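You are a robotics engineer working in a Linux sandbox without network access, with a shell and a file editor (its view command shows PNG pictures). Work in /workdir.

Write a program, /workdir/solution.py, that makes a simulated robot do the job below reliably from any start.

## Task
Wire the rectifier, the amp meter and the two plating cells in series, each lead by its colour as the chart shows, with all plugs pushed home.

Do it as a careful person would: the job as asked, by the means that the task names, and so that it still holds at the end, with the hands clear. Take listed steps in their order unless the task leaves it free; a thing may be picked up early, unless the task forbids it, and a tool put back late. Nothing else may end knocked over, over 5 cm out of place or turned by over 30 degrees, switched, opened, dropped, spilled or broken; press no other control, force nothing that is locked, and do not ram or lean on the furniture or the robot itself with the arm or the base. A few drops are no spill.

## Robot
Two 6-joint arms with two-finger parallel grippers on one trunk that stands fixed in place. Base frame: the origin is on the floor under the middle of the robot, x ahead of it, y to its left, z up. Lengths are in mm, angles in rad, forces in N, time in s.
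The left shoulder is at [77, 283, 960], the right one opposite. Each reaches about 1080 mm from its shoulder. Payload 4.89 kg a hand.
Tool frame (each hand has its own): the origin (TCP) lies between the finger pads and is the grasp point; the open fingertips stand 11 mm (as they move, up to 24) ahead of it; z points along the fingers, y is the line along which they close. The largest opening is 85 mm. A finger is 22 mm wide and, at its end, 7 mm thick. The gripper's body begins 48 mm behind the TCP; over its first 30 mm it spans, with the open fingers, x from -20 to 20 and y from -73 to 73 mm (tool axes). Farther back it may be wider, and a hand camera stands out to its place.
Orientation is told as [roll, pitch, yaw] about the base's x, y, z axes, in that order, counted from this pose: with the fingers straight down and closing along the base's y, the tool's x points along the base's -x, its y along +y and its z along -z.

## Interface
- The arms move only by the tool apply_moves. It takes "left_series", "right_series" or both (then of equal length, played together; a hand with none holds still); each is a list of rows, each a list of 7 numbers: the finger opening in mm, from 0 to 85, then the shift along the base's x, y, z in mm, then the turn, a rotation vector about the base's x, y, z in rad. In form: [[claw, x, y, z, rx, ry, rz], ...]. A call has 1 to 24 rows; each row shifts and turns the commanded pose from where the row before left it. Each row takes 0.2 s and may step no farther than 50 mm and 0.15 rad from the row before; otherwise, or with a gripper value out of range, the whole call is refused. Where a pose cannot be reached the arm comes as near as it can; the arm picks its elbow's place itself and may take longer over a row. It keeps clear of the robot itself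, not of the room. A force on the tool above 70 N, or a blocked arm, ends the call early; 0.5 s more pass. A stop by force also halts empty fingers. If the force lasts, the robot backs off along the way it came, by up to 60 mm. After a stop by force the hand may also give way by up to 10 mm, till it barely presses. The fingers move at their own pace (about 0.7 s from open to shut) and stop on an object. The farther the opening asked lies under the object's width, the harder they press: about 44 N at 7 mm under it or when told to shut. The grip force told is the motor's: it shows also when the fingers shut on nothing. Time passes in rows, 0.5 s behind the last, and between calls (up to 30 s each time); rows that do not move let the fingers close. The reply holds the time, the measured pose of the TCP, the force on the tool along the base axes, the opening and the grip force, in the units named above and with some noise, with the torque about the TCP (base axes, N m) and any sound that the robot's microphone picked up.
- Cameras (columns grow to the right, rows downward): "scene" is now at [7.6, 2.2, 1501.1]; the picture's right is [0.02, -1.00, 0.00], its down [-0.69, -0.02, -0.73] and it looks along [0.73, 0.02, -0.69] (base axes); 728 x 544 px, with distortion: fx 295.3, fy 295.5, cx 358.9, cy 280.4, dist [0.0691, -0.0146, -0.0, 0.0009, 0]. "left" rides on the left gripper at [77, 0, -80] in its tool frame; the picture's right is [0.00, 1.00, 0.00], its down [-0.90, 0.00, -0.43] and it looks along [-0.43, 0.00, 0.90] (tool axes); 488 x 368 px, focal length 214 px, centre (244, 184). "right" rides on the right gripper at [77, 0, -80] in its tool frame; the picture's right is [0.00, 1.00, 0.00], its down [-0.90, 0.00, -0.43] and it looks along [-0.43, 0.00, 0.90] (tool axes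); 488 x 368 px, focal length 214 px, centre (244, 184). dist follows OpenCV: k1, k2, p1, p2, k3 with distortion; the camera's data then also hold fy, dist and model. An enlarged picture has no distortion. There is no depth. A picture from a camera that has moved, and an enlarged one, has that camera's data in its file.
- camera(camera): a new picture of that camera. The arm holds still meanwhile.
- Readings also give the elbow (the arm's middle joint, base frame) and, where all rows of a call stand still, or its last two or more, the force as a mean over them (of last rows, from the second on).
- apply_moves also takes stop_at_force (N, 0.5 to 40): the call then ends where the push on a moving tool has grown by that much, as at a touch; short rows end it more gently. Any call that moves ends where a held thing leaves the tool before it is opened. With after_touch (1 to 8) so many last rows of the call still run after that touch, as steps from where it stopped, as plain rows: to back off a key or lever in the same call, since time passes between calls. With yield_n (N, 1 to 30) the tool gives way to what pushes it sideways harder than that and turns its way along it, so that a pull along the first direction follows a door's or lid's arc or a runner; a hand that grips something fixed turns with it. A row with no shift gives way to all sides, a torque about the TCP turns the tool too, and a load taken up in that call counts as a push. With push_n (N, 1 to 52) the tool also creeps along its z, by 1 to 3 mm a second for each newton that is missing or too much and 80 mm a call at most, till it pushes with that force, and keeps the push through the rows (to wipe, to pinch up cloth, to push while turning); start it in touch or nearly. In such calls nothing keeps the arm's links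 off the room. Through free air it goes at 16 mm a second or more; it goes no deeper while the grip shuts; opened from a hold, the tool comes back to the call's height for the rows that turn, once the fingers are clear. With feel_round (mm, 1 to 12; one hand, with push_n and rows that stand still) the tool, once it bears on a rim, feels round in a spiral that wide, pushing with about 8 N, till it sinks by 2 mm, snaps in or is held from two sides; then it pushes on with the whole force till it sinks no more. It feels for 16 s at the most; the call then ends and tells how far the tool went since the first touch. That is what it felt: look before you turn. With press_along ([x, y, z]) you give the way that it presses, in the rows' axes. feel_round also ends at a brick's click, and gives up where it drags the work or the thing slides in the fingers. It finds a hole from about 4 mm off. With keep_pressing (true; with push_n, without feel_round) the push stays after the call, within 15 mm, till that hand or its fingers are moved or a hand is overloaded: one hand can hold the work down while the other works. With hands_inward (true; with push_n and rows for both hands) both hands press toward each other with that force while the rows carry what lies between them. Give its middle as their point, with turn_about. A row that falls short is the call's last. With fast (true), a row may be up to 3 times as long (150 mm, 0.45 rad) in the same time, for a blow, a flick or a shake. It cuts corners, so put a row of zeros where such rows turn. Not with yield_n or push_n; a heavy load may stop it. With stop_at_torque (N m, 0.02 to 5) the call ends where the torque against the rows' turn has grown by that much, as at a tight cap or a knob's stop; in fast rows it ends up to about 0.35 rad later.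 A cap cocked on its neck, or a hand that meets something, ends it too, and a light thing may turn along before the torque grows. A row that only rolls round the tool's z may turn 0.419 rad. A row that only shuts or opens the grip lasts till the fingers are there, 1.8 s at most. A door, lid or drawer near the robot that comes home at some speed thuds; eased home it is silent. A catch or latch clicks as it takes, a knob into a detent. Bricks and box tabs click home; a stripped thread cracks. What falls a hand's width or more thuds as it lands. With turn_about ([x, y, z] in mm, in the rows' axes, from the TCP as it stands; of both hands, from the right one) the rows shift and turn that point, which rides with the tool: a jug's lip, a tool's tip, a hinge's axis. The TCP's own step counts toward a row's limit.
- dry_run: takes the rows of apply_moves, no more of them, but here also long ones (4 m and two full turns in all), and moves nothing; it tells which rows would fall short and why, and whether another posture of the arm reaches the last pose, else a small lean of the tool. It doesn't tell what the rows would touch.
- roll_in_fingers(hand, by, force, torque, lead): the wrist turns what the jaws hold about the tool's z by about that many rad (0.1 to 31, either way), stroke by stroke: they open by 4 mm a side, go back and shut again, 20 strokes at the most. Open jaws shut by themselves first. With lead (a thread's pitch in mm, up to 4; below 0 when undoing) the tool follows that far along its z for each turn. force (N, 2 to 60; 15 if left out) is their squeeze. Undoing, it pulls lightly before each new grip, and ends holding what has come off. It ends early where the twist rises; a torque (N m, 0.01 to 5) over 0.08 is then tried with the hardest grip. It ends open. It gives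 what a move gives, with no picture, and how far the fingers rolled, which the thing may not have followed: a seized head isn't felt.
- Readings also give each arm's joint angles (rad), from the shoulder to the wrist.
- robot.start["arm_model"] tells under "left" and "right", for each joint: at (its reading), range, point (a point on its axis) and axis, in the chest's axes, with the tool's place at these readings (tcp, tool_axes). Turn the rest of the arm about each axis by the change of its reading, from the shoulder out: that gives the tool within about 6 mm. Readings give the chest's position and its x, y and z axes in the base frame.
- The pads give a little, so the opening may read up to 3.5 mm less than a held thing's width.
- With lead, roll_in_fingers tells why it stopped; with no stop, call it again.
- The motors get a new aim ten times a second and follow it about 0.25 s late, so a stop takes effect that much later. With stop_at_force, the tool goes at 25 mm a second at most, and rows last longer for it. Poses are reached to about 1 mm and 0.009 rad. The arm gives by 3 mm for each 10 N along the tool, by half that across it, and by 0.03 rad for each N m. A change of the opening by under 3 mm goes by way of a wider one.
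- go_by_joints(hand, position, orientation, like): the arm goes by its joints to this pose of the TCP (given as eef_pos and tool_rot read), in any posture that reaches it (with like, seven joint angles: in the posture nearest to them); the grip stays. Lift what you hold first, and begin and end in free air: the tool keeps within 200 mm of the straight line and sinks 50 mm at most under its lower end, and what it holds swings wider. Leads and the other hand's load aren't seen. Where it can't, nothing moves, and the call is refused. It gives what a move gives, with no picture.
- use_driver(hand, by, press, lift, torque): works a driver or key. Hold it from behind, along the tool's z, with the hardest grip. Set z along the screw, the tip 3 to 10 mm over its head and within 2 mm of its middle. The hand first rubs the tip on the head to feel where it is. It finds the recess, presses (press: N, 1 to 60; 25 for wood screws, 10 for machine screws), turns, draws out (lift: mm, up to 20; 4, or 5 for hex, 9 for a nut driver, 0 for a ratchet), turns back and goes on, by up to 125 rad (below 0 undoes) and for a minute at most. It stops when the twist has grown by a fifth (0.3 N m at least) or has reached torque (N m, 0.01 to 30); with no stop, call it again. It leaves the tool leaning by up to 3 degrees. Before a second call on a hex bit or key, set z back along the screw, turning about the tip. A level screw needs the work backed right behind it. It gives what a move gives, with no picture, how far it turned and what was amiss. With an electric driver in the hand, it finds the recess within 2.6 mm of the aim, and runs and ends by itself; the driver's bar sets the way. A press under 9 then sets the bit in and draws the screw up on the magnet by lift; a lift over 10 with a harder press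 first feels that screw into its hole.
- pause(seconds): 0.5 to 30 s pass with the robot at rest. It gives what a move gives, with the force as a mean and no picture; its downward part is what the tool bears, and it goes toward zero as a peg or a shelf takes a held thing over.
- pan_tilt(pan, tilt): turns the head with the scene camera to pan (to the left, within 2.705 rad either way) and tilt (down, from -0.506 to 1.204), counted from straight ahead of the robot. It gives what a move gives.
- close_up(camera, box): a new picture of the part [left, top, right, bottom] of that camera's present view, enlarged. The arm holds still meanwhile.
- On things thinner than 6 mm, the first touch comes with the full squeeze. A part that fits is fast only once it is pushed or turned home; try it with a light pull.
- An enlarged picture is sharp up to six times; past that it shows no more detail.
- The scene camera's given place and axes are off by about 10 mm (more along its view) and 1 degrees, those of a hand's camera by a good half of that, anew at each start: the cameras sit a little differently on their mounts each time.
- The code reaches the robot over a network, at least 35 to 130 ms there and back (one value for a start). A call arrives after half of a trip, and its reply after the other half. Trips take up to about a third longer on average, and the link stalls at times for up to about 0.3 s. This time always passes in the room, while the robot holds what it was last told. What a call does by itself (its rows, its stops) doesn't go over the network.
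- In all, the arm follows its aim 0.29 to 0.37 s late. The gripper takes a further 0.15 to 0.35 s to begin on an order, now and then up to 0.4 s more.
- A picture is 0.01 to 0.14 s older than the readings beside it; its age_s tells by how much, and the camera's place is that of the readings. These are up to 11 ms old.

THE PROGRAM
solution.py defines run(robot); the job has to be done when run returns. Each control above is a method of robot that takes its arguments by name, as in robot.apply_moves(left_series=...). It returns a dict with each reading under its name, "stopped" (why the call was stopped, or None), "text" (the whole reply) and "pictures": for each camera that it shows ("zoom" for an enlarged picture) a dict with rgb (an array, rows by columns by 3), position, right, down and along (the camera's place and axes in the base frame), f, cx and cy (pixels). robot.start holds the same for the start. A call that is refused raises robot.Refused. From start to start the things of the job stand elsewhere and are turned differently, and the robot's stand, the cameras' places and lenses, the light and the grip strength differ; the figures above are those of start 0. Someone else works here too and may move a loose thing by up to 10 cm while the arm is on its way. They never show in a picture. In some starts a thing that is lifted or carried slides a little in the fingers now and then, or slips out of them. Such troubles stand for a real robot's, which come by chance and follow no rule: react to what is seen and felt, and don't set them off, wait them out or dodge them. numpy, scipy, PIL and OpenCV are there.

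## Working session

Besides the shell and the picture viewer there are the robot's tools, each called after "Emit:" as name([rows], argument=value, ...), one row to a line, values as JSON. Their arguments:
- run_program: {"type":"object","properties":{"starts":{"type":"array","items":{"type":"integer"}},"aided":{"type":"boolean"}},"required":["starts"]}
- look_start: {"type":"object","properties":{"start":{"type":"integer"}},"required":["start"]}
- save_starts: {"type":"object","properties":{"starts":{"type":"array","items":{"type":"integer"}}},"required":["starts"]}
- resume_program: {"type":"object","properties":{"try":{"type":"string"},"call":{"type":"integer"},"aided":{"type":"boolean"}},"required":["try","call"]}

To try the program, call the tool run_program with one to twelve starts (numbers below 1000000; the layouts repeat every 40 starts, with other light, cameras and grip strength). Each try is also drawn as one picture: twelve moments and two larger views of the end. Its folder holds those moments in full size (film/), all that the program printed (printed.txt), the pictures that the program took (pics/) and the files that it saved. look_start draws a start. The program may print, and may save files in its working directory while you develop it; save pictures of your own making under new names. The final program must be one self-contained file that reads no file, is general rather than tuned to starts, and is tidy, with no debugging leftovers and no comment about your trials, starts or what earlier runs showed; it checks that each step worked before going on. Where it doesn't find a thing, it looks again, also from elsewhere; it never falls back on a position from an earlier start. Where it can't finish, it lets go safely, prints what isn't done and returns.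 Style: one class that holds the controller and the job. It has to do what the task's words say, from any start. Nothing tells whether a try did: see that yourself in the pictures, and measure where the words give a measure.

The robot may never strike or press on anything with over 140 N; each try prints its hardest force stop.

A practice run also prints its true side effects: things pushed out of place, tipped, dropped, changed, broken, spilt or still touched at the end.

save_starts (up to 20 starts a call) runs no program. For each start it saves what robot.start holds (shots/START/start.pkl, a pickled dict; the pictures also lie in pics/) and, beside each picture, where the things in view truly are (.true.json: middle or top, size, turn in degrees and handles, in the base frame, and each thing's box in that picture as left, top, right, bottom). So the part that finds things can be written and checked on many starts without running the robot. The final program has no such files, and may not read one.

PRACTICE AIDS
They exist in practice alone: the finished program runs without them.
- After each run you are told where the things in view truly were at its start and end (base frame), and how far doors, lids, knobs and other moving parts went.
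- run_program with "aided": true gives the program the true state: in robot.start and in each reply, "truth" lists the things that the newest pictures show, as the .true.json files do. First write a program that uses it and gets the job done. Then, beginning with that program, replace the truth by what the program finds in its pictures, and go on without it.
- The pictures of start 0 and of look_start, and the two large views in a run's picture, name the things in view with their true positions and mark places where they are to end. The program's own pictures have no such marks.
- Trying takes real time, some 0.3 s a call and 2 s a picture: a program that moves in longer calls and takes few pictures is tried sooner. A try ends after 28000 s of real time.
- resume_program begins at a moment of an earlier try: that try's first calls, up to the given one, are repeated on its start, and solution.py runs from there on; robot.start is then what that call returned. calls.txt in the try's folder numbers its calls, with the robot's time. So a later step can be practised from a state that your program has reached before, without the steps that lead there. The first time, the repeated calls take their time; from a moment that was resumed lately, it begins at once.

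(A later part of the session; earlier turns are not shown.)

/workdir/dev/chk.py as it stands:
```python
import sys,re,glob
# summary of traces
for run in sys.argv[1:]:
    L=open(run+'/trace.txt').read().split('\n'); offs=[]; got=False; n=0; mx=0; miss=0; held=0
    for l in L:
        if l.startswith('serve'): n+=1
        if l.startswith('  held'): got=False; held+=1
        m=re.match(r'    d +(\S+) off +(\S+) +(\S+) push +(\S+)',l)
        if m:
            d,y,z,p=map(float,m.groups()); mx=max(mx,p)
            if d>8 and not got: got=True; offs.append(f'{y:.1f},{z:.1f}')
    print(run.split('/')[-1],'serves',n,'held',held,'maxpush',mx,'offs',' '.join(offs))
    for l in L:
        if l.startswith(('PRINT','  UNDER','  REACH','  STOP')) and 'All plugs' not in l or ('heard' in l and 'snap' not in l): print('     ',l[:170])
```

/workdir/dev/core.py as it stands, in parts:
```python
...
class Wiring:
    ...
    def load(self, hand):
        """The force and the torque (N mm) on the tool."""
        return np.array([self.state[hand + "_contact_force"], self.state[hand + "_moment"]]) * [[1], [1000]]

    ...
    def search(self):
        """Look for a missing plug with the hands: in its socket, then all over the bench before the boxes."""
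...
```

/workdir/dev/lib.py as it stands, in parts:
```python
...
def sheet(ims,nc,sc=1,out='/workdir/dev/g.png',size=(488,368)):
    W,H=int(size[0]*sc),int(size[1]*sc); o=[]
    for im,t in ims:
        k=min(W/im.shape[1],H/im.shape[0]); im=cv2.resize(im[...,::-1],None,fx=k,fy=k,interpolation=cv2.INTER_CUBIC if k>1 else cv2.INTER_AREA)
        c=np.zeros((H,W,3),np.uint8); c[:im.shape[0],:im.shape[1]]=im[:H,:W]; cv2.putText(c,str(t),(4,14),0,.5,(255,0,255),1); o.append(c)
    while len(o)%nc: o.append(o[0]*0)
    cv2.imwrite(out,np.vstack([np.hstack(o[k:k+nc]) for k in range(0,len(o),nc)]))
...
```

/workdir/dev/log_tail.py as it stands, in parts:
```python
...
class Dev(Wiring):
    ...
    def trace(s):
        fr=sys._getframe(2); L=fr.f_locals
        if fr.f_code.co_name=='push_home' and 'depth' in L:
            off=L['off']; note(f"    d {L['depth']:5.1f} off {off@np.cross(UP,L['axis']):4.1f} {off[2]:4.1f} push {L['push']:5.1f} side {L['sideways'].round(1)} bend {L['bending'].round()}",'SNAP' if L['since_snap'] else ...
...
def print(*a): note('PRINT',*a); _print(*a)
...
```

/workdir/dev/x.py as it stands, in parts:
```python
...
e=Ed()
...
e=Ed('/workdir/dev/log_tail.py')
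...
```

Emit:
run_program(starts=[1029,1033,1003,1006,1010,1013,1016,1019,1030,1034,1007,1012])

```text
start 1029: the program ran to its end; ended at 1030 s after 605 calls; force stops 0; side effects: none; picture: runs/045_start1029/film.png
truly, at the start (base frame, mm): red lead middle [512.0, 379.0, 743.0]; red plug middle [609.0, 405.0, 746.0], turned -103.0 degrees; red plug middle [589.0, 312.0, 746.0], turned -105.0 degrees; yellow lead middle [520.0, 66.0, 743.0]; yellow plug middle [594.0, 136.0, 746.0], turned -75.0 degrees; yellow plug middle [619.0, 43.0, 746.0], turned -75.0 degrees; blue lead middle [571.0, -37.0, 743.0]; blue plug middle [665.0, 1.0, 746.0], turned -95.0 degrees; blue plug middle [656.0, -93.0, 746.0], turned -95.0 degrees; black lead middle [463.0, 53.0, 743.0]; black plug middle [606.0, 354.0, 746.0], turned -94.0 degrees; black plug middle [606.0, -251.0, 746.0], turned -91.0 degrees; rectifier middle [765.0, 312.0, 799.0], turned -83.0 degrees; nickel cell middle [759.0, -167.0, 801.0], turned -86.0 degrees; copper cell middle [785.0, -13.0, 801.0], turned -90.0 degrees; amp meter middle [781.0, 151.0, 794.0], turned -90.0 degrees
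truly, at the end (base frame, mm): red lead middle [629.0, 220.0, 767.0]; red plug middle [707.0, 274.0, 785.0], turned -84.0 degrees; red plug middle [723.0, 183.0, 785.0], turned -90.0 degrees; yellow lead middle [635.0, 69.0, 773.0]; yellow plug middle [723.0, 119.0, 785.0], turned -90.0 degrees; yellow plug middle [723.0, 19.0, 785.0], turned -90.0 degrees; blue lead middle [631.0, -92.0, 772.0]; blue plug middle [723.0, -45.0, 785.0], turned -90.0 degrees; blue plug middle [714.0, -139.0, 785.0], turned -84.0 degrees; black lead middle [538.0, 55.0, 752.0]; black plug middle [699.0, 338.0, 785.0], turned -84.0 degrees; black plug middle [720.0, -203.0, 785.0], turned -84.0 degrees; rectifier middle [765.0, 312.0, 799.0], turned -84.0 degrees; nickel cell middle [779.0, -164.0, 801.0], turned -84.0 degrees; amp meter middle [785.0, 151.0, 794.0], turned -90.0 degrees
blue lead at the nickel cell: the plug has moved
blue lead at the nickel cell: the plug has moved
All plugs are home.

start 1033: the program ran to its end; ended at 903 s after 540 calls; force stops 0; side effects: none; picture: runs/045_start1033/film.png
truly, at the start (base frame, mm): red lead middle [608.0, 148.0, 743.0]; red plug middle [672.0, 226.0, 746.0], turned -68.0 degrees; red plug middle [708.0, 138.0, 746.0], turned -68.0 degrees; yellow lead middle [541.0, 27.0, 744.0]; yellow plug middle [644.0, 20.0, 746.0], turned -123.0 degrees; yellow plug middle [591.0, -60.0, 746.0], turned -123.0 degrees; blue lead middle [554.0, -247.0, 744.0]; blue plug middle [610.0, -163.0, 746.0], turned -60.0 degrees; blue plug middle [655.0, -246.0, 746.0], turned -61.0 degrees; black lead middle [529.0, -26.0, 743.0]; black plug middle [642.0, 289.0, 746.0], turned -83.0 degrees; black plug middle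 [711.0, -306.0, 746.0], turned -83.0 degrees; rectifier middle [816.0, 218.0, 799.0], turned -94.0 degrees; copper cell middle [835.0, -113.0, 801.0], turned -90.0 degrees; nickel cell middle [826.0, -278.0, 801.0], turned -90.0 degrees
truly, at the end (base frame, mm): red lead middle [676.0, 130.0, 772.0]; red plug middle [752.0, 191.0, 785.0], turned -94.0 degrees; red plug middle [773.0, 77.0, 785.0], turned -90.0 degrees; yellow lead middle [685.0, -34.0, 771.0]; yellow plug middle [773.0, 13.0, 785.0], turned -90.0 degrees; yellow plug middle [773.0, -81.0, 785.0], turned -90.0 degrees; blue lead middle [686.0, -194.0, 770.0]; blue plug middle [773.0, -145.0, 785.0], turned -90.0 degrees; blue plug middle [773.0, -244.0, 785.0], turned -90.0 degrees; black lead middle [669.0, -29.0, 761.0]; black plug middle [757.0, 255.0, 785.0], turned -95.0 degrees; black plug middle [773.0, -308.0, 785.0], turned -90.0 degrees; nickel cell middle [835.0, -276.0, 801.0], turned -90.0 degrees; rectifier middle [816.0, 218.0, 799.0], turned -94.0 degrees
All plugs are home.

start 1003: the program ran to its end; ended at 940 s after 539 calls; force stops 0; side effects: none; picture: runs/045_start1003/film.png
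truly, at the start (base frame, mm): red lead middle [569.0, 114.0, 743.0]; red plug middle [666.0, 144.0, 746.0], turned -101.0 degrees; red plug middle [648.0, 51.0, 746.0], turned -101.0 degrees; yellow lead middle [586.0, -109.0, 743.0]; yellow plug middle [648.0, -34.0, 746.0], turned -72.0 degrees; yellow plug middle [693.0, -125.0, 746.0], turned -73.0 degrees; blue lead middle [567.0, -101.0, 746.0]; blue plug middle [669.0, -76.0, 746.0], turned -100.0 degrees; blue plug middle [640.0, -165.0, 746.0], turned -102.0 degrees; black lead middle [465.0, -60.0, 642.0]; black plug middle [559.0, 223.0, 747.0], turned -63.0 degrees; black plug middle [574.0, -333.0, 747.0], turned -113.0 degrees; nickel cell middle [807.0, -340.0, 801.0], turned -94.0 degrees; copper cell middle [825.0, -164.0, 801.0], turned -91.0 degrees; rectifier middle [816.0, 173.0, 799.0], turned -85.0 degrees
truly, at the end (base frame, mm): red lead middle [676.0, 79.0, 774.0]; red plug middle [757.0, 136.0, 785.0], turned -85.0 degrees; red plug middle [772.0, 37.0, 785.0], turned -89.0 degrees; yellow lead middle [684.0, -77.0, 775.0]; yellow plug middle [773.0, -27.0, 785.0], turned -89.0 degrees; yellow plug middle [772.0, -130.0, 785.0], turned -92.0 degrees; blue lead middle [673.0, -239.0, 773.0]; blue plug middle [769.0, -194.0, 785.0], turned -93.0 degrees; blue plug middle [751.0, -302.0, 785.0], turned -95.0 degrees; black lead middle [578.0, -97.0, 755.0]; black plug middle [751.0, 200.0, 785.0], turned -86.0 degrees; black plug middle [745.0, -366.0, 785.0], turned -105.0 degrees; nickel cell middle [810.0, -340.0, 801.0], turned -95.0 degrees; carbon pad middle [790.0, 595.0, 744.0], turned -90.0 degrees
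All plugs are home.

start 1006: the program ran to its end; ended at 896 s after 527 calls; force stops 0; side effects: none; picture: runs/045_start1006/film.png
truly, at the start (base frame, mm): red lead middle [610.0, 212.0, 743.0]; red plug middle [694.0, 268.0, 746.0], turned -84.0 degrees; red plug middle [704.0, 173.0, 746.0], turned -84.0 degrees; yellow lead middle [536.0, 63.0, 743.0]; yellow plug middle [631.0, 99.0, 746.0], turned -97.0 degrees; yellow plug middle [619.0, 4.0, 746.0], turned -97.0 degrees; blue lead middle [618.0, -193.0, 743.0]; blue plug middle [719.0, -184.0, 746.0], turned -113.0 degrees; blue plug middle [682.0, -272.0, 746.0], turned -113.0 degrees; black lead middle [491.0, -67.0, 688.0]; black plug middle [625.0, 222.0, 748.0], turned -76.0 degrees; black plug middle [621.0, -363.0, 748.0], turned -108.0 degrees; nickel cell middle [809.0, -318.0, 801.0], turned -94.0 degrees; copper cell middle [830.0, -162.0, 801.0], turned -92.0 degrees; amp meter middle [816.0, 3.0, 794.0], turned -84.0 degrees
truly, at the end (base frame, mm): red lead middle [682.0, 80.0, 765.0]; red plug middle [767.0, 138.0, 785.0], turned -85.0 degrees; red plug middle [767.0, 32.0, 785.0], turned -86.0 degrees; yellow lead middle [684.0, -84.0, 773.0]; yellow plug middle [772.0, -32.0, 785.0], turned -86.0 degrees; yellow plug middle [773.0, -131.0, 785.0], turned -90.0 degrees; blue lead middle [675.0, -231.0, 773.0]; blue plug middle [773.0, -195.0, 785.0], turned -90.0 degrees; blue plug middle [753.0, -283.0, 785.0], turned -93.0 degrees; black lead middle [583.0, -89.0, 755.0]; black plug middle [762.0, 202.0, 785.0], turned -86.0 degrees; black plug middle [749.0, -346.0, 785.0], turned 102.0 degrees; nickel cell middle [813.0, -318.0, 801.0],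 turned -93.0 degrees; carbon pad middle [790.0, 595.0, 744.0], turned -90.0 degrees
black lead at the rectifier: the fingers did not close on the plug alone
All plugs are home.

start 1010: the program ran to its end; ended at 862 s after 509 calls; force stops 0; side effects: none; picture: runs/045_start1010/film.png
truly, at the start (base frame, mm): red lead middle [579.0, 261.0, 743.0]; red plug middle [680.0, 272.0, 746.0], turned -112.0 degrees; red plug middle [645.0, 184.0, 746.0], turned -112.0 degrees; yellow lead middle [541.0, -2.0, 743.0]; yellow plug middle [599.0, 81.0, 746.0], turned -63.0 degrees; yellow plug middle [642.0, -5.0, 746.0], turned -63.0 degrees; blue lead middle [624.0, -243.0, 743.0]; blue plug middle [672.0, -155.0, 746.0], turned -56.0 degrees; blue plug middle [726.0, -233.0, 746.0], turned -56.0 degrees; black lead middle [486.0, 71.0, 679.0]; black plug middle [626.0, 352.0, 748.0], turned -75.0 degrees; black plug middle [601.0, -224.0, 748.0], turned -110.0 degrees; rectifier middle [820.0, 266.0, 799.0], turned -93.0 degrees; nickel cell middle [825.0, -231.0, 801.0], turned -90.0 degrees
truly, at the end (base frame, mm): red lead middle [675.0, 182.0, 774.0]; red plug middle [757.0, 237.0, 785.0], turned -93.0 degrees; red plug middle [769.0, 125.0, 785.0], turned -94.0 degrees; yellow lead middle [680.0, 15.0, 773.0]; yellow plug middle [765.0, 61.0, 785.0], turned -94.0 degrees; yellow plug middle [772.0, -34.0, 785.0], turned -92.0 degrees; blue lead middle [684.0, -149.0, 767.0]; blue plug middle [770.0, -98.0, 785.0], turned -92.0 degrees; blue plug middle [771.0, -199.0, 785.0], turned -88.0 degrees; black lead middle [601.0, 35.0, 754.0]; black plug middle [760.0, 301.0, 785.0], turned -96.0 degrees; black plug middle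 [772.0, -263.0, 785.0], turned -89.0 degrees; rectifier middle [820.0, 266.0, 799.0], turned -93.0 degrees; nickel cell middle [834.0, -230.0, 801.0], turned -88.0 degrees
All plugs are home.

start 1013: the program ran to its end; ended at 827 s after 494 calls; force stops 0; side effects: none; picture: runs/045_start1013/film.png
truly, at the start (base frame, mm): red lead middle [657.0, 154.0, 743.0]; red plug middle [757.0, 171.0, 746.0], turned -108.0 degrees; red plug middle [727.0, 81.0, 746.0], turned -108.0 degrees; yellow lead middle [585.0, -27.0, 743.0]; yellow plug middle [674.0, 23.0, 746.0], turned -89.0 degrees; yellow plug middle [676.0, -73.0, 746.0], turned -89.0 degrees; blue lead middle [588.0, -177.0, 743.0]; blue plug middle [675.0, -127.0, 746.0], turned -88.0 degrees; blue plug middle [679.0, -222.0, 746.0], turned -88.0 degrees; black lead middle [544.0, 29.0, 691.0]; black plug middle [679.0, 318.0, 748.0], turned -76.0 degrees; black plug middle [677.0, -268.0, 748.0], turned -108.0 degrees
truly, at the end (base frame, mm): red lead middle [720.0, 124.0, 773.0]; red plug middle [796.0, 175.0, 785.0], turned -92.0 degrees; red plug middle [819.0, 75.0, 785.0], turned -98.0 degrees; yellow lead middle [729.0, -34.0, 772.0]; yellow plug middle [811.0, 12.0, 785.0], turned -99.0 degrees; yellow plug middle [823.0, -81.0, 785.0], turned -90.0 degrees; blue lead middle [730.0, -193.0, 773.0]; blue plug middle [823.0, -145.0, 785.0], turned -91.0 degrees; blue plug middle [813.0, -244.0, 785.0], turned -87.0 degrees; black lead middle [646.0, -54.0, 753.0]; black plug middle [798.0, 239.0, 785.0], turned -92.0 degrees; black plug middle [816.0, -308.0, 785.0], turned -87.0 degrees
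All plugs are home.

start 1016: the program ran to its end; ended at 950 s after 574 calls; force stops 0; side effects: none; picture: runs/045_start1016/film.png
truly, at the start (base frame, mm): red lead middle [728.0, 226.0, 743.0]; red plug middle [822.0, 263.0, 746.0], turned -97.0 degrees; red plug middle [811.0, 169.0, 746.0], turned -97.0 degrees; yellow lead middle [658.0, 36.0, 743.0]; yellow plug middle [709.0, 124.0, 746.0], turned -58.0 degrees; yellow plug middle [760.0, 42.0, 746.0], turned -58.0 degrees; blue lead middle [666.0, -127.0, 743.0]; blue plug middle [714.0, -39.0, 746.0], turned -56.0 degrees; blue plug middle [767.0, -117.0, 746.0], turned -56.0 degrees; black lead middle [583.0, 95.0, 675.0]; black plug middle [672.0, 404.0, 748.0], turned -64.0 degrees; black plug middle [739.0, -172.0, 748.0], turned -99.0 degrees; rectifier middle [932.0, 312.0, 799.0], turned -92.0 degrees
truly, at the end (base frame, mm): red lead middle [784.0, 223.0, 773.0]; red plug middle [870.0, 281.0, 785.0], turned -91.0 degrees; red plug middle [873.0, 166.0, 785.0], turned -90.0 degrees; yellow lead middle [784.0, 62.0, 773.0]; yellow plug middle [873.0, 102.0, 785.0], turned -90.0 degrees; yellow plug middle [873.0, 19.0, 785.0], turned -91.0 degrees; blue lead middle [784.0, -95.0, 774.0]; blue plug middle [872.0, -45.0, 785.0], turned -92.0 degrees; blue plug middle [873.0, -148.0, 785.0], turned -90.0 degrees; black lead middle [704.0, 77.0, 753.0]; black plug middle [871.0, 346.0, 785.0], turned -92.0 degrees; black plug middle [873.0, -212.0, 785.0], turned -90.0 degrees
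All plugs are home.

start 1019: the program ran to its end; ended at 826 s after 496 calls; force stops 0; side effects: none; picture: runs/045_start1019/film.png
truly, at the start (base frame, mm): red lead middle [608.0, 143.0, 745.0]; red plug middle [669.0, 225.0, 746.0], turned -65.0 degrees; red plug middle [708.0, 138.0, 746.0], turned -64.0 degrees; yellow lead middle [595.0, 46.0, 744.0]; yellow plug middle [689.0, 75.0, 747.0], turned -106.0 degrees; yellow plug middle [677.0, -18.0, 746.0], turned -98.0 degrees; blue lead middle [572.0, -172.0, 743.0]; blue plug middle [649.0, -106.0, 746.0], turned -77.0 degrees; blue plug middle [670.0, -199.0, 746.0], turned -77.0 degrees; black lead middle [481.0, 41.0, 672.0]; black plug middle [566.0, 351.0, 748.0], turned -64.0 degrees; black plug middle [634.0, -228.0, 748.0], turned -102.0 degrees; nickel cell middle [812.0, -225.0, 801.0], turned -93.0 degrees; rectifier middle [835.0, 265.0, 799.0], turned -90.0 degrees; copper cell middle [826.0, -68.0, 801.0], turned -87.0 degrees; amp meter middle [809.0, 94.0, 794.0], turned -93.0 degrees
truly, at the end (base frame, mm): red lead middle [677.0, 183.0, 771.0]; red plug middle [773.0, 233.0, 785.0], turned -90.0 degrees; red plug middle [755.0, 125.0, 785.0], turned -90.0 degrees; yellow lead middle [674.0, 11.0, 767.0]; yellow plug middle [753.0, 62.0, 785.0], turned -91.0 degrees; yellow plug middle [766.0, -38.0, 785.0], turned -88.0 degrees; blue lead middle [674.0, -140.0, 773.0]; blue plug middle [769.0, -102.0, 785.0], turned -88.0 degrees; blue plug middle [756.0, -189.0, 785.0], turned -94.0 degrees; black lead middle [589.0, 15.0, 755.0]; black plug middle [773.0, 297.0, 785.0], turned -90.0 degrees; black plug middle [752.0, -252.0, 785.0], turned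 -90.0 degrees; rectifier middle [835.0, 265.0, 799.0], turned -90.0 degrees; nickel cell middle [816.0, -225.0, 801.0], turned -94.0 degrees
All plugs are home.

start 1030: the program ran to its end; ended at 840 s after 494 calls; force stops 0; side effects: none; picture: runs/045_start1030/film.png
truly, at the start (base frame, mm): red lead middle [576.0, 135.0, 743.0]; red plug middle [664.0, 187.0, 746.0], turned -88.0 degrees; red plug middle [668.0, 92.0, 746.0], turned -88.0 degrees; yellow lead middle [531.0, -105.0, 743.0]; yellow plug middle [581.0, -17.0, 746.0], turned -58.0 degrees; yellow plug middle [632.0, -98.0, 746.0], turned -58.0 degrees; blue lead middle [580.0, -290.0, 743.0]; blue plug middle [663.0, -242.0, 746.0], turned -83.0 degrees; blue plug middle [675.0, -336.0, 746.0], turned -83.0 degrees; black lead middle [486.0, -17.0, 684.0]; black plug middle [657.0, 251.0, 746.0], turned -86.0 degrees; black plug middle [564.0, -332.0, 748.0], turned -116.0 degrees; nickel cell middle [835.0, -330.0, 801.0], turned -90.0 degrees; copper cell middle [822.0, -179.0, 801.0], turned -90.0 degrees; rectifier middle [811.0, 157.0, 799.0], turned -93.0 degrees; amp meter middle [821.0, -16.0, 794.0], turned -89.0 degrees
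truly, at the end (base frame, mm): red lead middle [668.0, 69.0, 774.0]; red plug middle [747.0, 129.0, 785.0], turned -93.0 degrees; red plug middle [762.0, 13.0, 785.0], turned -88.0 degrees; yellow lead middle [674.0, -101.0, 773.0]; yellow plug middle [764.0, -51.0, 785.0], turned -89.0 degrees; yellow plug middle [762.0, -148.0, 785.0], turned -89.0 degrees; blue lead middle [680.0, -249.0, 773.0]; blue plug middle [763.0, -212.0, 785.0], turned -89.0 degrees; blue plug middle [773.0, -298.0, 785.0], turned -90.0 degrees; black lead middle [594.0, -74.0, 752.0]; black plug middle [751.0, 193.0, 785.0], turned -93.0 degrees; black plug middle [773.0, -362.0, 785.0], turned -90.0 degrees; nickel cell middle [835.0, -330.0, 801.0], turned -90.0 degrees; carbon pad middle [790.0, 595.0, 744.0], turned -90.0 degrees
All plugs are home.

start 1034: the program ran to its end; ended at 838 s after 490 calls; force stops 0; side effects: none; picture: runs/045_start1034/film.png
truly, at the start (base frame, mm): red lead middle [607.0, 70.0, 743.0]; red plug middle [694.0, 122.0, 746.0], turned -87.0 degrees; red plug middle [698.0, 27.0, 746.0], turned -87.0 degrees; yellow lead middle [616.0, -182.0, 743.0]; yellow plug middle [677.0, -100.0, 746.0], turned -65.0 degrees; yellow plug middle [717.0, -188.0, 746.0], turned -65.0 degrees; blue lead middle [564.0, -285.0, 743.0]; blue plug middle [661.0, -255.0, 746.0], turned -100.0 degrees; blue plug middle [644.0, -348.0, 746.0], turned -100.0 degrees; black lead middle [537.0, -110.0, 682.0]; black plug middle [676.0, 176.0, 748.0], turned -75.0 degrees; black plug middle [656.0, -404.0, 748.0], turned -108.0 degrees; copper cell middle [856.0, -223.0, 801.0], turned -93.0 degrees; nickel cell middle [854.0, -380.0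, 801.0], turned -91.0 degrees; amp meter middle [863.0, -55.0, 794.0], turned -92.0 degrees
truly, at the end (base frame, mm): red lead middle [729.0, 30.0, 773.0]; red plug middle [810.0, 87.0, 785.0], turned -92.0 degrees; red plug middle [823.0, -24.0, 785.0], turned -89.0 degrees; yellow lead middle [723.0, -129.0, 773.0]; yellow plug middle [823.0, -88.0, 785.0], turned -90.0 degrees; yellow plug middle [798.0, -187.0, 785.0], turned -93.0 degrees; blue lead middle [707.0, -297.0, 773.0]; blue plug middle [794.0, -251.0, 785.0], turned -94.0 degrees; blue plug middle [795.0, -348.0, 785.0], turned -91.0 degrees; black lead middle [636.0, -136.0, 754.0]; black plug middle [812.0, 151.0, 785.0], turned -93.0 degrees; black plug middle [795.0, -412.0, 785.0], turned -91.0 degrees; nickel cell middle [857.0, -381.0, 801.0], turned -91.0 degrees; carbon pad middle [840.0, 545.0, 744.0], turned -90.0 degrees
All plugs are home.

start 1007: the program ran to its end; ended at 855 s after 526 calls; force stops 0; side effects: none; picture: runs/045_start1007/film.png
truly, at the start (base frame, mm): red lead middle [673.0, 214.0, 743.0]; red plug middle [731.0, 298.0, 746.0], turned -63.0 degrees; red plug middle [774.0, 213.0, 746.0], turned -63.0 degrees; yellow lead middle [710.0, 29.0, 743.0]; yellow plug middle [796.0, 83.0, 746.0], turned -86.0 degrees; yellow plug middle [802.0, -13.0, 746.0], turned -86.0 degrees; blue lead middle [715.0, -127.0, 744.0]; blue plug middle [798.0, -70.0, 746.0], turned -83.0 degrees; blue plug middle [809.0, -165.0, 746.0], turned -83.0 degrees; black lead middle [638.0, 172.0, 742.0]; black plug middle [791.0, 469.0, 746.0], turned -91.0 degrees; black plug middle [777.0, -131.0, 746.0], turned -91.0 degrees; nickel cell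 middle [927.0, -170.0, 801.0], turned -89.0 degrees
truly, at the end (base frame, mm): red lead middle [782.0, 230.0, 774.0]; red plug middle [872.0, 280.0, 785.0], turned -88.0 degrees; red plug middle [868.0, 178.0, 785.0], turned -92.0 degrees; yellow lead middle [781.0, 66.0, 773.0]; yellow plug middle [866.0, 114.0, 785.0], turned -93.0 degrees; yellow plug middle [873.0, 19.0, 785.0], turned -90.0 degrees; blue lead middle [784.0, -94.0, 767.0]; blue plug middle [873.0, -45.0, 785.0], turned -90.0 degrees; blue plug middle [869.0, -141.0, 785.0], turned -88.0 degrees; black lead middle [730.0, 95.0, 754.0]; black plug middle [870.0, 344.0, 785.0], turned -89.0 degrees; black plug middle [871.0, -205.0, 785.0], turned -88.0 degrees
All plugs are home.

start 1012: the program ran to its end; ended at 843 s after 482 calls; force stops 0; side effects: none; picture: runs/045_start1012/film.png
truly, at the start (base frame, mm): red lead middle [681.0, 47.0, 743.0]; red plug middle [739.0, 130.0, 746.0], turned -63.0 degrees; red plug middle [782.0, 46.0, 746.0], turned -63.0 degrees; yellow lead middle [617.0, -126.0, 746.0]; yellow plug middle [673.0, -41.0, 746.0], turned -61.0 degrees; yellow plug middle [718.0, -125.0, 746.0], turned -62.0 degrees; blue lead middle [716.0, -237.0, 743.0]; blue plug middle [817.0, -237.0, 746.0], turned -118.0 degrees; blue plug middle [773.0, -321.0, 746.0], turned -118.0 degrees; black lead middle [628.0, -99.0, 742.0]; black plug middle [750.0, 212.0, 746.0], turned -85.0 degrees; black plug middle [798.0, -386.0, 746.0], turned -85.0 degrees
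truly, at the end (base frame, mm): red lead middle [768.0, 22.0, 774.0]; red plug middle [852.0, 87.0, 785.0], turned -85.0 degrees; red plug middle [859.0, -24.0, 785.0], turned -80.0 degrees; yellow lead middle [780.0, -143.0, 773.0]; yellow plug middle [870.0, -87.0, 785.0], turned -80.0 degrees; yellow plug middle [866.0, -186.0, 785.0], turned -85.0 degrees; blue lead middle [784.0, -302.0, 774.0]; blue plug middle [871.0, -250.0, 785.0], turned -85.0 degrees; blue plug middle [873.0, -348.0, 785.0], turned -89.0 degrees; black lead middle [694.0, -128.0, 752.0]; black plug middle [846.0, 151.0, 785.0], turned -86.0 degrees; black plug middle [873.0, -412.0, 785.0], turned -90.0 degrees
All plugs are home.
```

```bash
cd /workdir; python3 dev/chk.py runs/045_* | grep -v "STOP.*\(withdraw\|land\)" | cut -c1-170; python3 - <<'EOF'
import glob,re,collections,numpy as np
D=collections.defaultdict(list); H=[]
for f in glob.glob('/workdir/runs/045_*/trace.txt'):
    for l in open(f):
        p=l.split()
        if p[:1]==['grip']: D[(p[1],p[2])].append((float(p[3]),float(p[4]),f[-14:-10]))
        if p[:1]==['held']:
            H.append([float(x) for x in re.findall(r'-?\d+\.\d*',l)])
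for k,v in sorted(D.items()):
    a=np.array([x[:2] for x in v]); print(k,len(v),'gap',np.percentile(a[:,0],[0,5,50,95,100]).round(1),'force',np.percentile(a[:,1],[0,5,50,95,100]).round(1))
print([x for x in D[('pinch','13.0')] if x[1]>0.4])
H=np.array([h for h in H if len(h)==8]); print(len(H)); print(np.percentile(H,[0,5,50,95,100],axis=0).round(1))
H=[]
for f in glob.glob('/workdir/runs/02[347]_*/trace.txt'):
    for l in open(f):
        if l.split()[:1]==['held']: H.append([float(x) for x in re.findall(r'-?\d+\.\d*',l)])
H=np.array([h for h in H if len(h)==8]); print(len(H)); print(np.percentile(H,[0,5,50,95,100],axis=0).round(1))
EOF
```

```text
045_start1003 serves 9 held 9 maxpush 16.8 offs 0.4,-1.8 0.5,-0.1 -0.3,0.5 0.3,0.3 -0.1,0.7 -0.2,0.4 -0.3,0.1 0.4,-0.3
      PRINT crowded pic 53 call 332
045_start1006 serves 9 held 8 maxpush 16.7 offs -0.1,-0.1 0.5,-0.5 -0.1,0.3 0.3,0.6 0.5,0.3 0.3,-0.1 -0.0,0.3 -0.3,0.7
        UNDER 14 aside [20.  0.  0.] call 422 pic 64
      PRINT crowded pic 65 call 438
      PRINT black lead at the rectifier: the fingers did not close on the plug alone
        UNDER 20 aside [20.  0.  0.] call 458 pic 69
045_start1007 serves 8 held 8 maxpush 13.4 offs 0.7,0.2 0.5,-0.6 0.8,-0.3 -0.3,0.2 0.1,-0.2 0.4,0.6 0.6,0.6 0.5,0.7
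045_start1010 serves 8 held 8 maxpush 19.3 offs 0.3,0.0 0.0,-0.5 0.5,0.6 0.3,0.1 0.4,0.3 0.3,-0.4 0.4,0.3 0.7,0.5
        UNDER 20 aside [ 17. -10.   0.] call 431 pic 64
045_start1012 serves 8 held 8 maxpush 20.5 offs 0.1,0.0 0.2,0.3 0.7,-0.3 0.0,-0.4 -0.5,0.5 0.7,0.2 -0.2,0.2 -0.4,0.2
        REACH 202 ['play', 'move', 'travel'] row 3 (row 3: joint 3 at its end (1 is at the shoulder); short by 4.0 mm and 0.017 rad)
        REACH 203 ['play', 'move', 'travel'] row 1 (row 1: joint 3 at its end (1 is at the shoulder); short by 4.0 mm and 0.017 rad)
        REACH 470 ['play', 'move', 'travel'] row 2 (row 2: the arm is stretched; short by 4.0 mm and 0.017 rad)
045_start1013 serves 8 held 8 maxpush 19.6 offs 0.3,0.3 0.6,-0.4 0.2,1.0 0.3,0.2 0.3,-0.2 0.3,0.1 0.0,0.7 0.4,0.4
045_start1016 serves 9 held 8 maxpush 18.3 offs -0.4,-0.6 0.2,-0.3 0.4,0.8 0.3,0.8 0.5,-0.1 0.2,0.0 0.2,-0.0 -0.2,0.7
      PRINT crowded pic 30 call 173
045_start1019 serves 8 held 8 maxpush 16.0 offs 0.4,-0.4 -0.2,-0.1 0.3,0.6 -0.1,0.5 0.4,0.4 0.1,0.6 -0.3,0.2 -0.7,0.1
        STOP call 263 ['play', 'play', 'grip', 'grip', 'tighten'] stopped in row 1 (right hand): the held thing left the tool; the commanded pose is now the
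        UNDER 15 aside [ 10. -17.   0.] call 427 pic 64
045_start1029 serves 10 held 9 maxpush 18.9 offs 0.0,0.5 0.4,0.6 0.2,-0.1 0.2,-0.1 0.2,-0.0 0.1,0.2 -0.2,0.3 0.4,-1.6
      PRINT blue lead at the nickel cell: the plug has moved
      PRINT blue lead at the nickel cell: the plug has moved
      PRINT search
        UNDER 30 aside [20. 35.  0.] call 515 pic 79
045_start1030 serves 8 held 8 maxpush 18.3 offs 0.4,0.3 0.3,-0.2 0.2,-0.0 0.1,-0.3 -0.1,0.8 -0.0,-0.2 0.6,0.5 0.4,0.6
045_start1033 serves 8 held 8 maxpush 18.4 offs -0.1,0.3 -0.1,-0.5 0.6,-0.1 0.6,0.6 -0.0,0.4 -0.3,0.4 -0.1,0.1 0.4,0.4
045_start1034 serves 8 held 8 maxpush 21.2 offs 0.2,-0.2 0.1,-0.1 -0.2,-0.4 -0.8,-0.1 0.2,0.4 0.5,0.6 0.0,0.5 0.0,-0.3
('pinch', '13.0') 103 gap [11.9 12.5 13.1 16.8 27.1] force [ 0.   0.   0.1 12.4 19.2]
('pinch', '18.0') 100 gap [17.3 17.6 18.  18.6 18.8] force [0.  0.  0.1 0.5 1.5]
('pinch', '6.2') 1 gap [6.6 6.6 6.6 6.6 6.6] force [8.7 8.7 8.7 8.7 8.7]
('pinch', '9.3') 93 gap [10.2 11.8 12.  12.3 12.7] force [ 1.3  5.5  9.6 15.7 17.4]
('squeeze', '0.0') 98 gap [11.7 11.8 12.  16.5 17. ] force [13.5 21.3 30.5 40.6 43.9]
('squeeze', '3.1') 98 gap [11.7 11.8 12.  16.5 17. ] force [13.5 21.3 30.4 40.8 43.9]
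('squeeze', '6.2') 98 gap [11.7 11.8 12.  16.5 17. ] force [10.2 12.2 22.  32.2 44.2]
('squeeze', '9.3') 7 gap [16.3 16.4 16.7 17.  17. ] force [17.4 18.9 31.6 43.8 43.8]
[(16.8, 9.7, '1034'), (11.9, 0.9, '1030'), (16.5, 10.1, '1030'), (17.4, 15.6, '1010'), (13.2, 0.5, '1029'), (13.2, 1.0, '1003'), (13.9, 1.0, '1003'), (14.3, 2.1, '1006'), (13.9, 2.5, '1006'), (17.0, 12.7, '1006'), (13.0, 0.6, '1019'), (17.0, 17.4, '1013'), (15.8, 13.3, '1016'), (16.5, 19.1, '1016'), (16.9, 19.2, '1016')]
98
[[ 11.7  -4.2  -1.   19.9  -0.8  -5.6 -42.9   0.8]
 [ 11.8  -2.4  -0.9  21.7  -0.4  -1.   -2.2   0.8]
 [ 12.   -0.8   0.2  23.3   0.1   1.2  -0.8   0.8]
 [ 12.3   0.7   1.   25.1   0.7   3.6   2.1   0.9]
 [ 16.6   3.5   1.2  27.6   0.9   5.3  32.6   0.9]]
293
[[ 11.6  -7.   -2.4  18.5  -1.6  -5.6 -42.7   0.7]
 [ 11.8  -2.7  -1.5  21.9  -0.6  -0.4  -2.5   0.8]
 [ 12.   -1.   -0.1  23.4   0.1   1.3  -0.5   0.8]
 [ 12.3   0.4   1.2  25.    0.6   3.5   1.7   0.9]
 [ 17.    1.6   1.8  27.7   1.   14.4  43.6   0.9]]
```

```bash
cd /workdir && grep -B7 -A9 "STOP call 263" runs/045_start1019/trace.txt | cut -c1-200; echo; grep -B12 -A16 "crowded" runs/045_start1006/trace.txt | cut -c1-200; echo; grep -B8 -A6 "crowded" runs/045_start1016/trace.txt | cut -c1-200;  echo; grep -B9 -A5 "crowded" runs/045_start1003/trace.txt | cut -c1-200; for f in runs/045_*; do echo $f $(grep "squeeze 0.0" $f/trace.txt | awk '{print $5}'); done; python3 - <<'EOF'
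import pickle,glob
for r in sorted(glob.glob('/workdir/runs/027_*')):
    log=pickle.load(open(r+'/log.pkl','rb'))
    print(r[-9:],[e['st'][e['cam']+'_gripper_force'] for e in log if e['tag']=='see_held'])
EOF
```

```text
    d  17.8 off  1.8  0.3 push   9.4 side [0.3 4.  1. ] bend [ -2. -20. -37.] SNAP
    d  19.3 off  2.4  0.2 push   8.6 side [0.3 4.2 1.1] bend [ -52.  -68. -133.] SNAP
  seated blue gap 0.4
survey pic 41 [('red', 0.92), ('red', 0.91), ('bla', 0.91), ('bla', 0.91)] seated 4
serve ('nickel cell', -1) black call 254 pic 42 (array([ 630., -226.,  747.]), array([-11.,   0.,  21.]), {'opening': 28.0, 'fit': True, 'way': 0, 'cost': 0.0}, 15)
  reach way 0 open 28.0 score 0.92 overhang -30
  grip pinch 18.0 18.4 0.1 call 262
  STOP call 263 ['play', 'play', 'grip', 'grip', 'tighten'] stopped in row 1 (right hand): the held thing left the tool; the commanded pose is now the
  grip pinch 13.0 27.1 0.0 call 263
  grip pinch 9.3 12.0 12.3 call 264
  grip squeeze 6.2 12.0 12.4 call 266
  grip squeeze 3.1 12.0 29.0 call 267
  grip squeeze 0.0 12.0 28.7 call 268
  held black gap 12.0 at [-1.13  0.07 21.63] ang [ 0.9 -1.3 -0.1] q 0.88
    d  -3.8 off  0.7 -0.9 push   0.9 side [-0.1 -0.7 -0.2] bend [-1. -6. 42.] 
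    d  -1.7 off -0.1 -0.1 push   0.3 side [-0.1 -0.9  0.5] bend [ 2. 22. 10.] 
    d   1.8 off  0.2  0.0 push   0.8 side [-0.1 -1.1  0.4] bend [ 2. 26. 15.] 

survey pic 62 [('bla', 0.87)] seated 7
serve ('rectifier', 1) black call 414 pic 63 (array([660.,  86., 746.]), array([3., 0., 1.]), {'opening': 28.0, 'fit': True, 'way': 0, 'cost': 0.0}, 15)
  reach way 0 open 28.0 score 0.87 overhang 14
  UNDER 14 aside [20.  0.  0.] call 422 pic 64
  grip pinch 18.0 17.9 0.2 call 427
  grip pinch 13.0 14.3 2.1 call 428
  grip pinch 18.0 17.9 0.1 call 431
  grip pinch 13.0 13.9 2.5 call 432
  grip pinch 18.0 17.7 0.0 call 435
  grip pinch 13.0 12.7 0.1 call 436
  grip pinch 9.3 10.2 1.3 call 437
  grip pinch 6.2 6.6 8.7 call 438
PRINT crowded pic 65 call 438
PRINT black lead at the rectifier: the fingers did not close on the plug alone
  seated red gap -0.0
survey pic 67 [('bla', 0.88)] seated 7
serve ('rectifier', 1) black call 450 pic 68 (array([660.,  87., 748.]), array([  2.,   0., -25.]), {'opening': 28.0, 'fit': True, 'way': 1, 'cost': 3.0}, 30)
  reach way 1 open 28.0 score 0.89 overhang 20
  UNDER 20 aside [20.  0.  0.] call 458 pic 69
  grip pinch 18.0 18.4 1.5 call 463
  grip pinch 13.0 17.0 12.7 call 464
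  grip squeeze 9.3 17.0 22.3 call 467
  grip squeeze 6.2 17.0 36.6 call 468
  grip squeeze 3.1 17.0 36.9 call 469
  grip squeeze 0.0 17.0 36.8 call 470
  held black gap 12.0 at [-4.21  0.12 27.64] ang [-0.5 -2.5 -2. ] q 0.83
    d  -4.3 off -0.1 -0.6 push   1.2 side [ 0.1 -1.3 -0.1] bend [ 0. -2. 40.] 
    d  -1.3 off  0.0  0.5 push   0.0 side [ 0.  -0.2 -0.4] bend [-1. 23. 17.] 
    d   1.5 off -0.2  0.4 push   1.2 side [ 0.  -0.1  0.4] bend [  2. -33.  -5.] 

  seated yellow gap -0.2
survey pic 27 [('red', 0.92), ('red', 0.9), ('blu', 0.89), ('blu', 0.89), ('bla', 0.92), ('bla', 0.89)] seated 2
serve ('nickel cell', -1) black call 159 pic 28 (array([ 735., -171.,  747.]), array([-9.,  0., 25.]), {'opening': 28.0, 'fit': True, 'way': 0, 'cost': 0.0}, 15)
  reach way 0 open 28.0 score 0.88 overhang -169
  grip pinch 18.0 17.6 0.1 call 168
  grip pinch 13.0 15.8 13.3 call 169
  grip pinch 18.0 17.9 0.2 call 172
  grip pinch 13.0 16.5 19.1 call 173
PRINT crowded pic 30 call 173
  grip squeeze 9.3 16.5 43.8 call 175
  grip squeeze 6.2 16.5 44.2 call 176
  grip squeeze 3.1 16.5 43.5 call 177
  grip squeeze 0.0 16.5 43.9 call 178
survey pic 32 [('red', 0.92), ('red', 0.9), ('blu', 0.89), ('blu', 0.89), ('bla', 0.9), ('bla', 0.9)] seated 2
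serve ('copper cell', -1) blue call 195 pic 33 (array([711., -39., 746.]), array([35.,  0., -2.]), {'opening': 28.0, 'fit': True, 'way': 0, 'cost': 0.0}, 12)

  seated black gap 0.4
survey pic 50 [('yel', 0.88), ('yel', 0.87), ('blu', 0.87)] seated 5
serve ('copper cell', -1) blue call 318 pic 51 (array([ 645., -122.,  746.]), array([71., -0., -3.]), {'opening': 20.0, 'fit': True, 'way': 0, 'cost': np.float64(4.800941922952305)}, -32)
  reach way 0 open 20.0 score 0.9 overhang -101
  STOP call 325 ['play', 'play', 'move', 'land', 'land'] stopped in row 2 (right hand): the force on the tool changed by as much as was asked; the 
  grip pinch 13.0 13.2 1.0 call 327
  grip pinch 9.3 12.7 8.9 call 328
  grip pinch 13.0 12.7 0.1 call 331
  grip pinch 9.3 12.4 11.9 call 332
PRINT crowded pic 53 call 332
  grip squeeze 6.2 12.4 20.9 call 334
  grip squeeze 3.1 12.4 20.7 call 335
  grip squeeze 0.0 12.4 20.5 call 336
survey pic 55 [('yel', 0.88), ('yel', 0.87), ('blu', 0.87)] seated 5
serve ('copper cell', -1) blue call 352 pic 56 (array([ 667., -187.,  746.]), array([32.,  0., -9.]), {'opening': 28.0, 'fit': True, 'way': 0, 'cost': 0.0}, -26)
runs/045_start1003 33.9 33.3 33.5 33.7 33.9 20.5 33.9 34.1 33.5
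runs/045_start1006 36.7 36.3 37.2 36.9 36.5 36.9 22.0 36.8
runs/045_start1007 22.1 21.5 21.4 22.0 22.1 21.7 13.5 22.2
runs/045_start1010 39.5 40.1 40.1 40.1 40.0 39.6 39.3 38.3
runs/045_start1012 26.1 26.0 25.7 25.6 26.3 25.6 25.7 25.7
runs/045_start1013 31.4 31.5 32.2 32.2 31.8 31.6 32.0 32.4
runs/045_start1016 28.1 28.3 43.9 43.9 43.6 43.6 28.6 43.8 27.5
runs/045_start1019 29.2 28.4 28.1 28.7 28.7 29.0 28.1 29.2
runs/045_start1029 40.1 24.9 39.9 39.7 25.7 39.4 39.9 39.9
runs/045_start1030 26.2 25.6 25.6 26.0 20.7 25.8 20.6 26.1
runs/045_start1033 33.2 33.4 32.8 33.1 32.5 29.0 31.9 32.7
runs/045_start1034 29.2 28.8 28.6 28.9 28.9 29.6 28.8 17.0
_start138 [43.0, 42.4, 42.7, 42.9, 43.3, 43.4, 43.1, 43.2]
_start170 [21.5, 21.5, 21.7, 21.6, 21.8, 21.9, 21.9, 22.1]
_start173 [31.9, 31.7, 31.6, 31.8, 31.9, 32.2, 32.1, 32.2]
_start179 [19.4, 19.6, 19.6, 19.9, 19.4, 20.1, 19.7, 19.8]
_start201 [41.3, 41.0, 41.3, 40.7, 40.3, 40.6, 41.0, 40.7]
_start203 [36.4, 36.5, 36.7, 36.9, 36.5, 36.7, 37.2, 36.6, 36.2]
_start206 [25.0, 24.9, 25.2, 24.8, 24.4, 24.8, 24.7, 25.0, 24.6]
_start207 [21.4, 21.7, 21.3, 21.2, 22.0, 21.6, 21.5, 21.9]
_start212 [30.2, 30.0, 29.6, 29.7, 29.5, 29.9, 29.6, 30.0]
_start213 [23.5, 24.2, 24.0, 23.3, 24.3, 24.1, 23.9, 23.6]
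_start218 [39.1, 38.7, 39.0, 39.1, 39.1, 38.6, 38.8, 38.9]
_start219 [42.1, 41.9, 41.9, 41.9, 41.8, 41.5, 42.0, 42.2]
```

```bash
cd /workdir && grep -v "^    d \|  grip " runs/045_start1029/trace.txt | grep -B5 -A7 "has moved\|PRINT search" | cut -c1-210; cd dev; python3 - <<'EOF'
from lib import *
log=load('../runs/045_start1029')
import re
T=open('../runs/045_start1029/trace.txt').read().split('\n')
ks=[]
for i,l in enumerate(T):
    if 'has moved' in l:
        s=[x for x in T[:i] if x.startswith('serve')][-1]; ks.append(int(re.search(r'pic (\d+)',s).group(1)))
print(ks)
ims=[]
for k in ks:
    ims+=[(log[j]['pic']['rgb'],f"{j} {log[j]['tag']}") for j in range(k-1,k+2)]
sheet(ims,3,1.2)
EOF
```

```text
  call 76 heard: snap
  seated blue gap 0.3
survey pic 20 [('red', 0.89), ('red', 0.88), ('yel', 0.87), ('yel', 0.87), ('blu', 0.86), ('bla', 0.89), ('bla', 0.86)] seated 1
serve ('nickel cell', 1) blue call 96 pic 21 (array([ 674., -110.,  747.]), array([  5.,   0., -27.]), {'opening': 28.0, 'fit': True, 'way': 0, 'cost': 0.0}, -39)
  reach way 0 open 28.0 score 0.91 overhang -999
PRINT blue lead at the nickel cell: the plug has moved
survey pic 25 [('red', 0.89), ('red', 0.89), ('yel', 0.87), ('yel', 0.87), ('blu', 0.86), ('bla', 0.89), ('bla', 0.86)] seated 1
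serve ('nickel cell', 1) blue call 112 pic 26 (array([ 674., -110.,  747.]), array([  5.,   0., -28.]), {'opening': 28.0, 'fit': True, 'way': 1, 'cost': 3.0}, -24)
  reach way 1 open 28.0 score 0.9 overhang -999
PRINT blue lead at the nickel cell: the plug has moved
survey pic 30 [('red', 0.88), ('red', 0.88), ('yel', 0.88), ('yel', 0.87), ('blu', 0.85), ('bla', 0.89), ('bla', 0.86)] seated 1
serve ('nickel cell', 1) blue call 130 pic 31 (array([ 674., -110.,  747.]), array([  5.,   0., -27.]), {'opening': 28.0, 'fit': True, 'way': 4, 'cost': 3.5999999999999996}, -11)
  reach way 4 open 28.0 score 0.88 overhang -999
  held blue gap 12.0 at [-1.79  0.53 23.73] ang [ 0.3  0.4 -1.2] q 0.83
  call 170 heard: snap
  seated blue gap 0.1
survey pic 37 [('red', 0.9), ('red', 0.89), ('yel', 0.88), ('yel', 0.87), ('bla', 0.89), ('bla', 0.85)] seated 2
--
  reach way 0 open 28.0 score 0.95 overhang -190
  held red gap 12.1 at [-1.24 -0.92 24.29] ang [0.1 0.8 2. ] q 0.88
  call 479 heard: snap
  seated red gap -0.0
survey pic 74 [] seated 7
PRINT search
  seated red gap -0.0
serve ('rectifier', 1) black call 506 pic 78 (array([611., 193., 747.]), array([-57.,   0.,  -5.]), {'opening': 28.0, 'fit': True, 'way': 0, 'cost': 0.0}, 16)
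  reach way 0 open 28.0 score 0.93 overhang 30
  UNDER 30 aside [20. 35.  0.] call 515 pic 79
  held black gap 12.0 at [ 3.22 -0.91 21.97] ang [-0.  -1.5  1.7] q 0.88
  held black gap 12.0 at [ 3.47 -0.54 21.69] ang [-0.1 -2.   0.1] q 0.90
  call 569 heard: snap
[21, 26]
```

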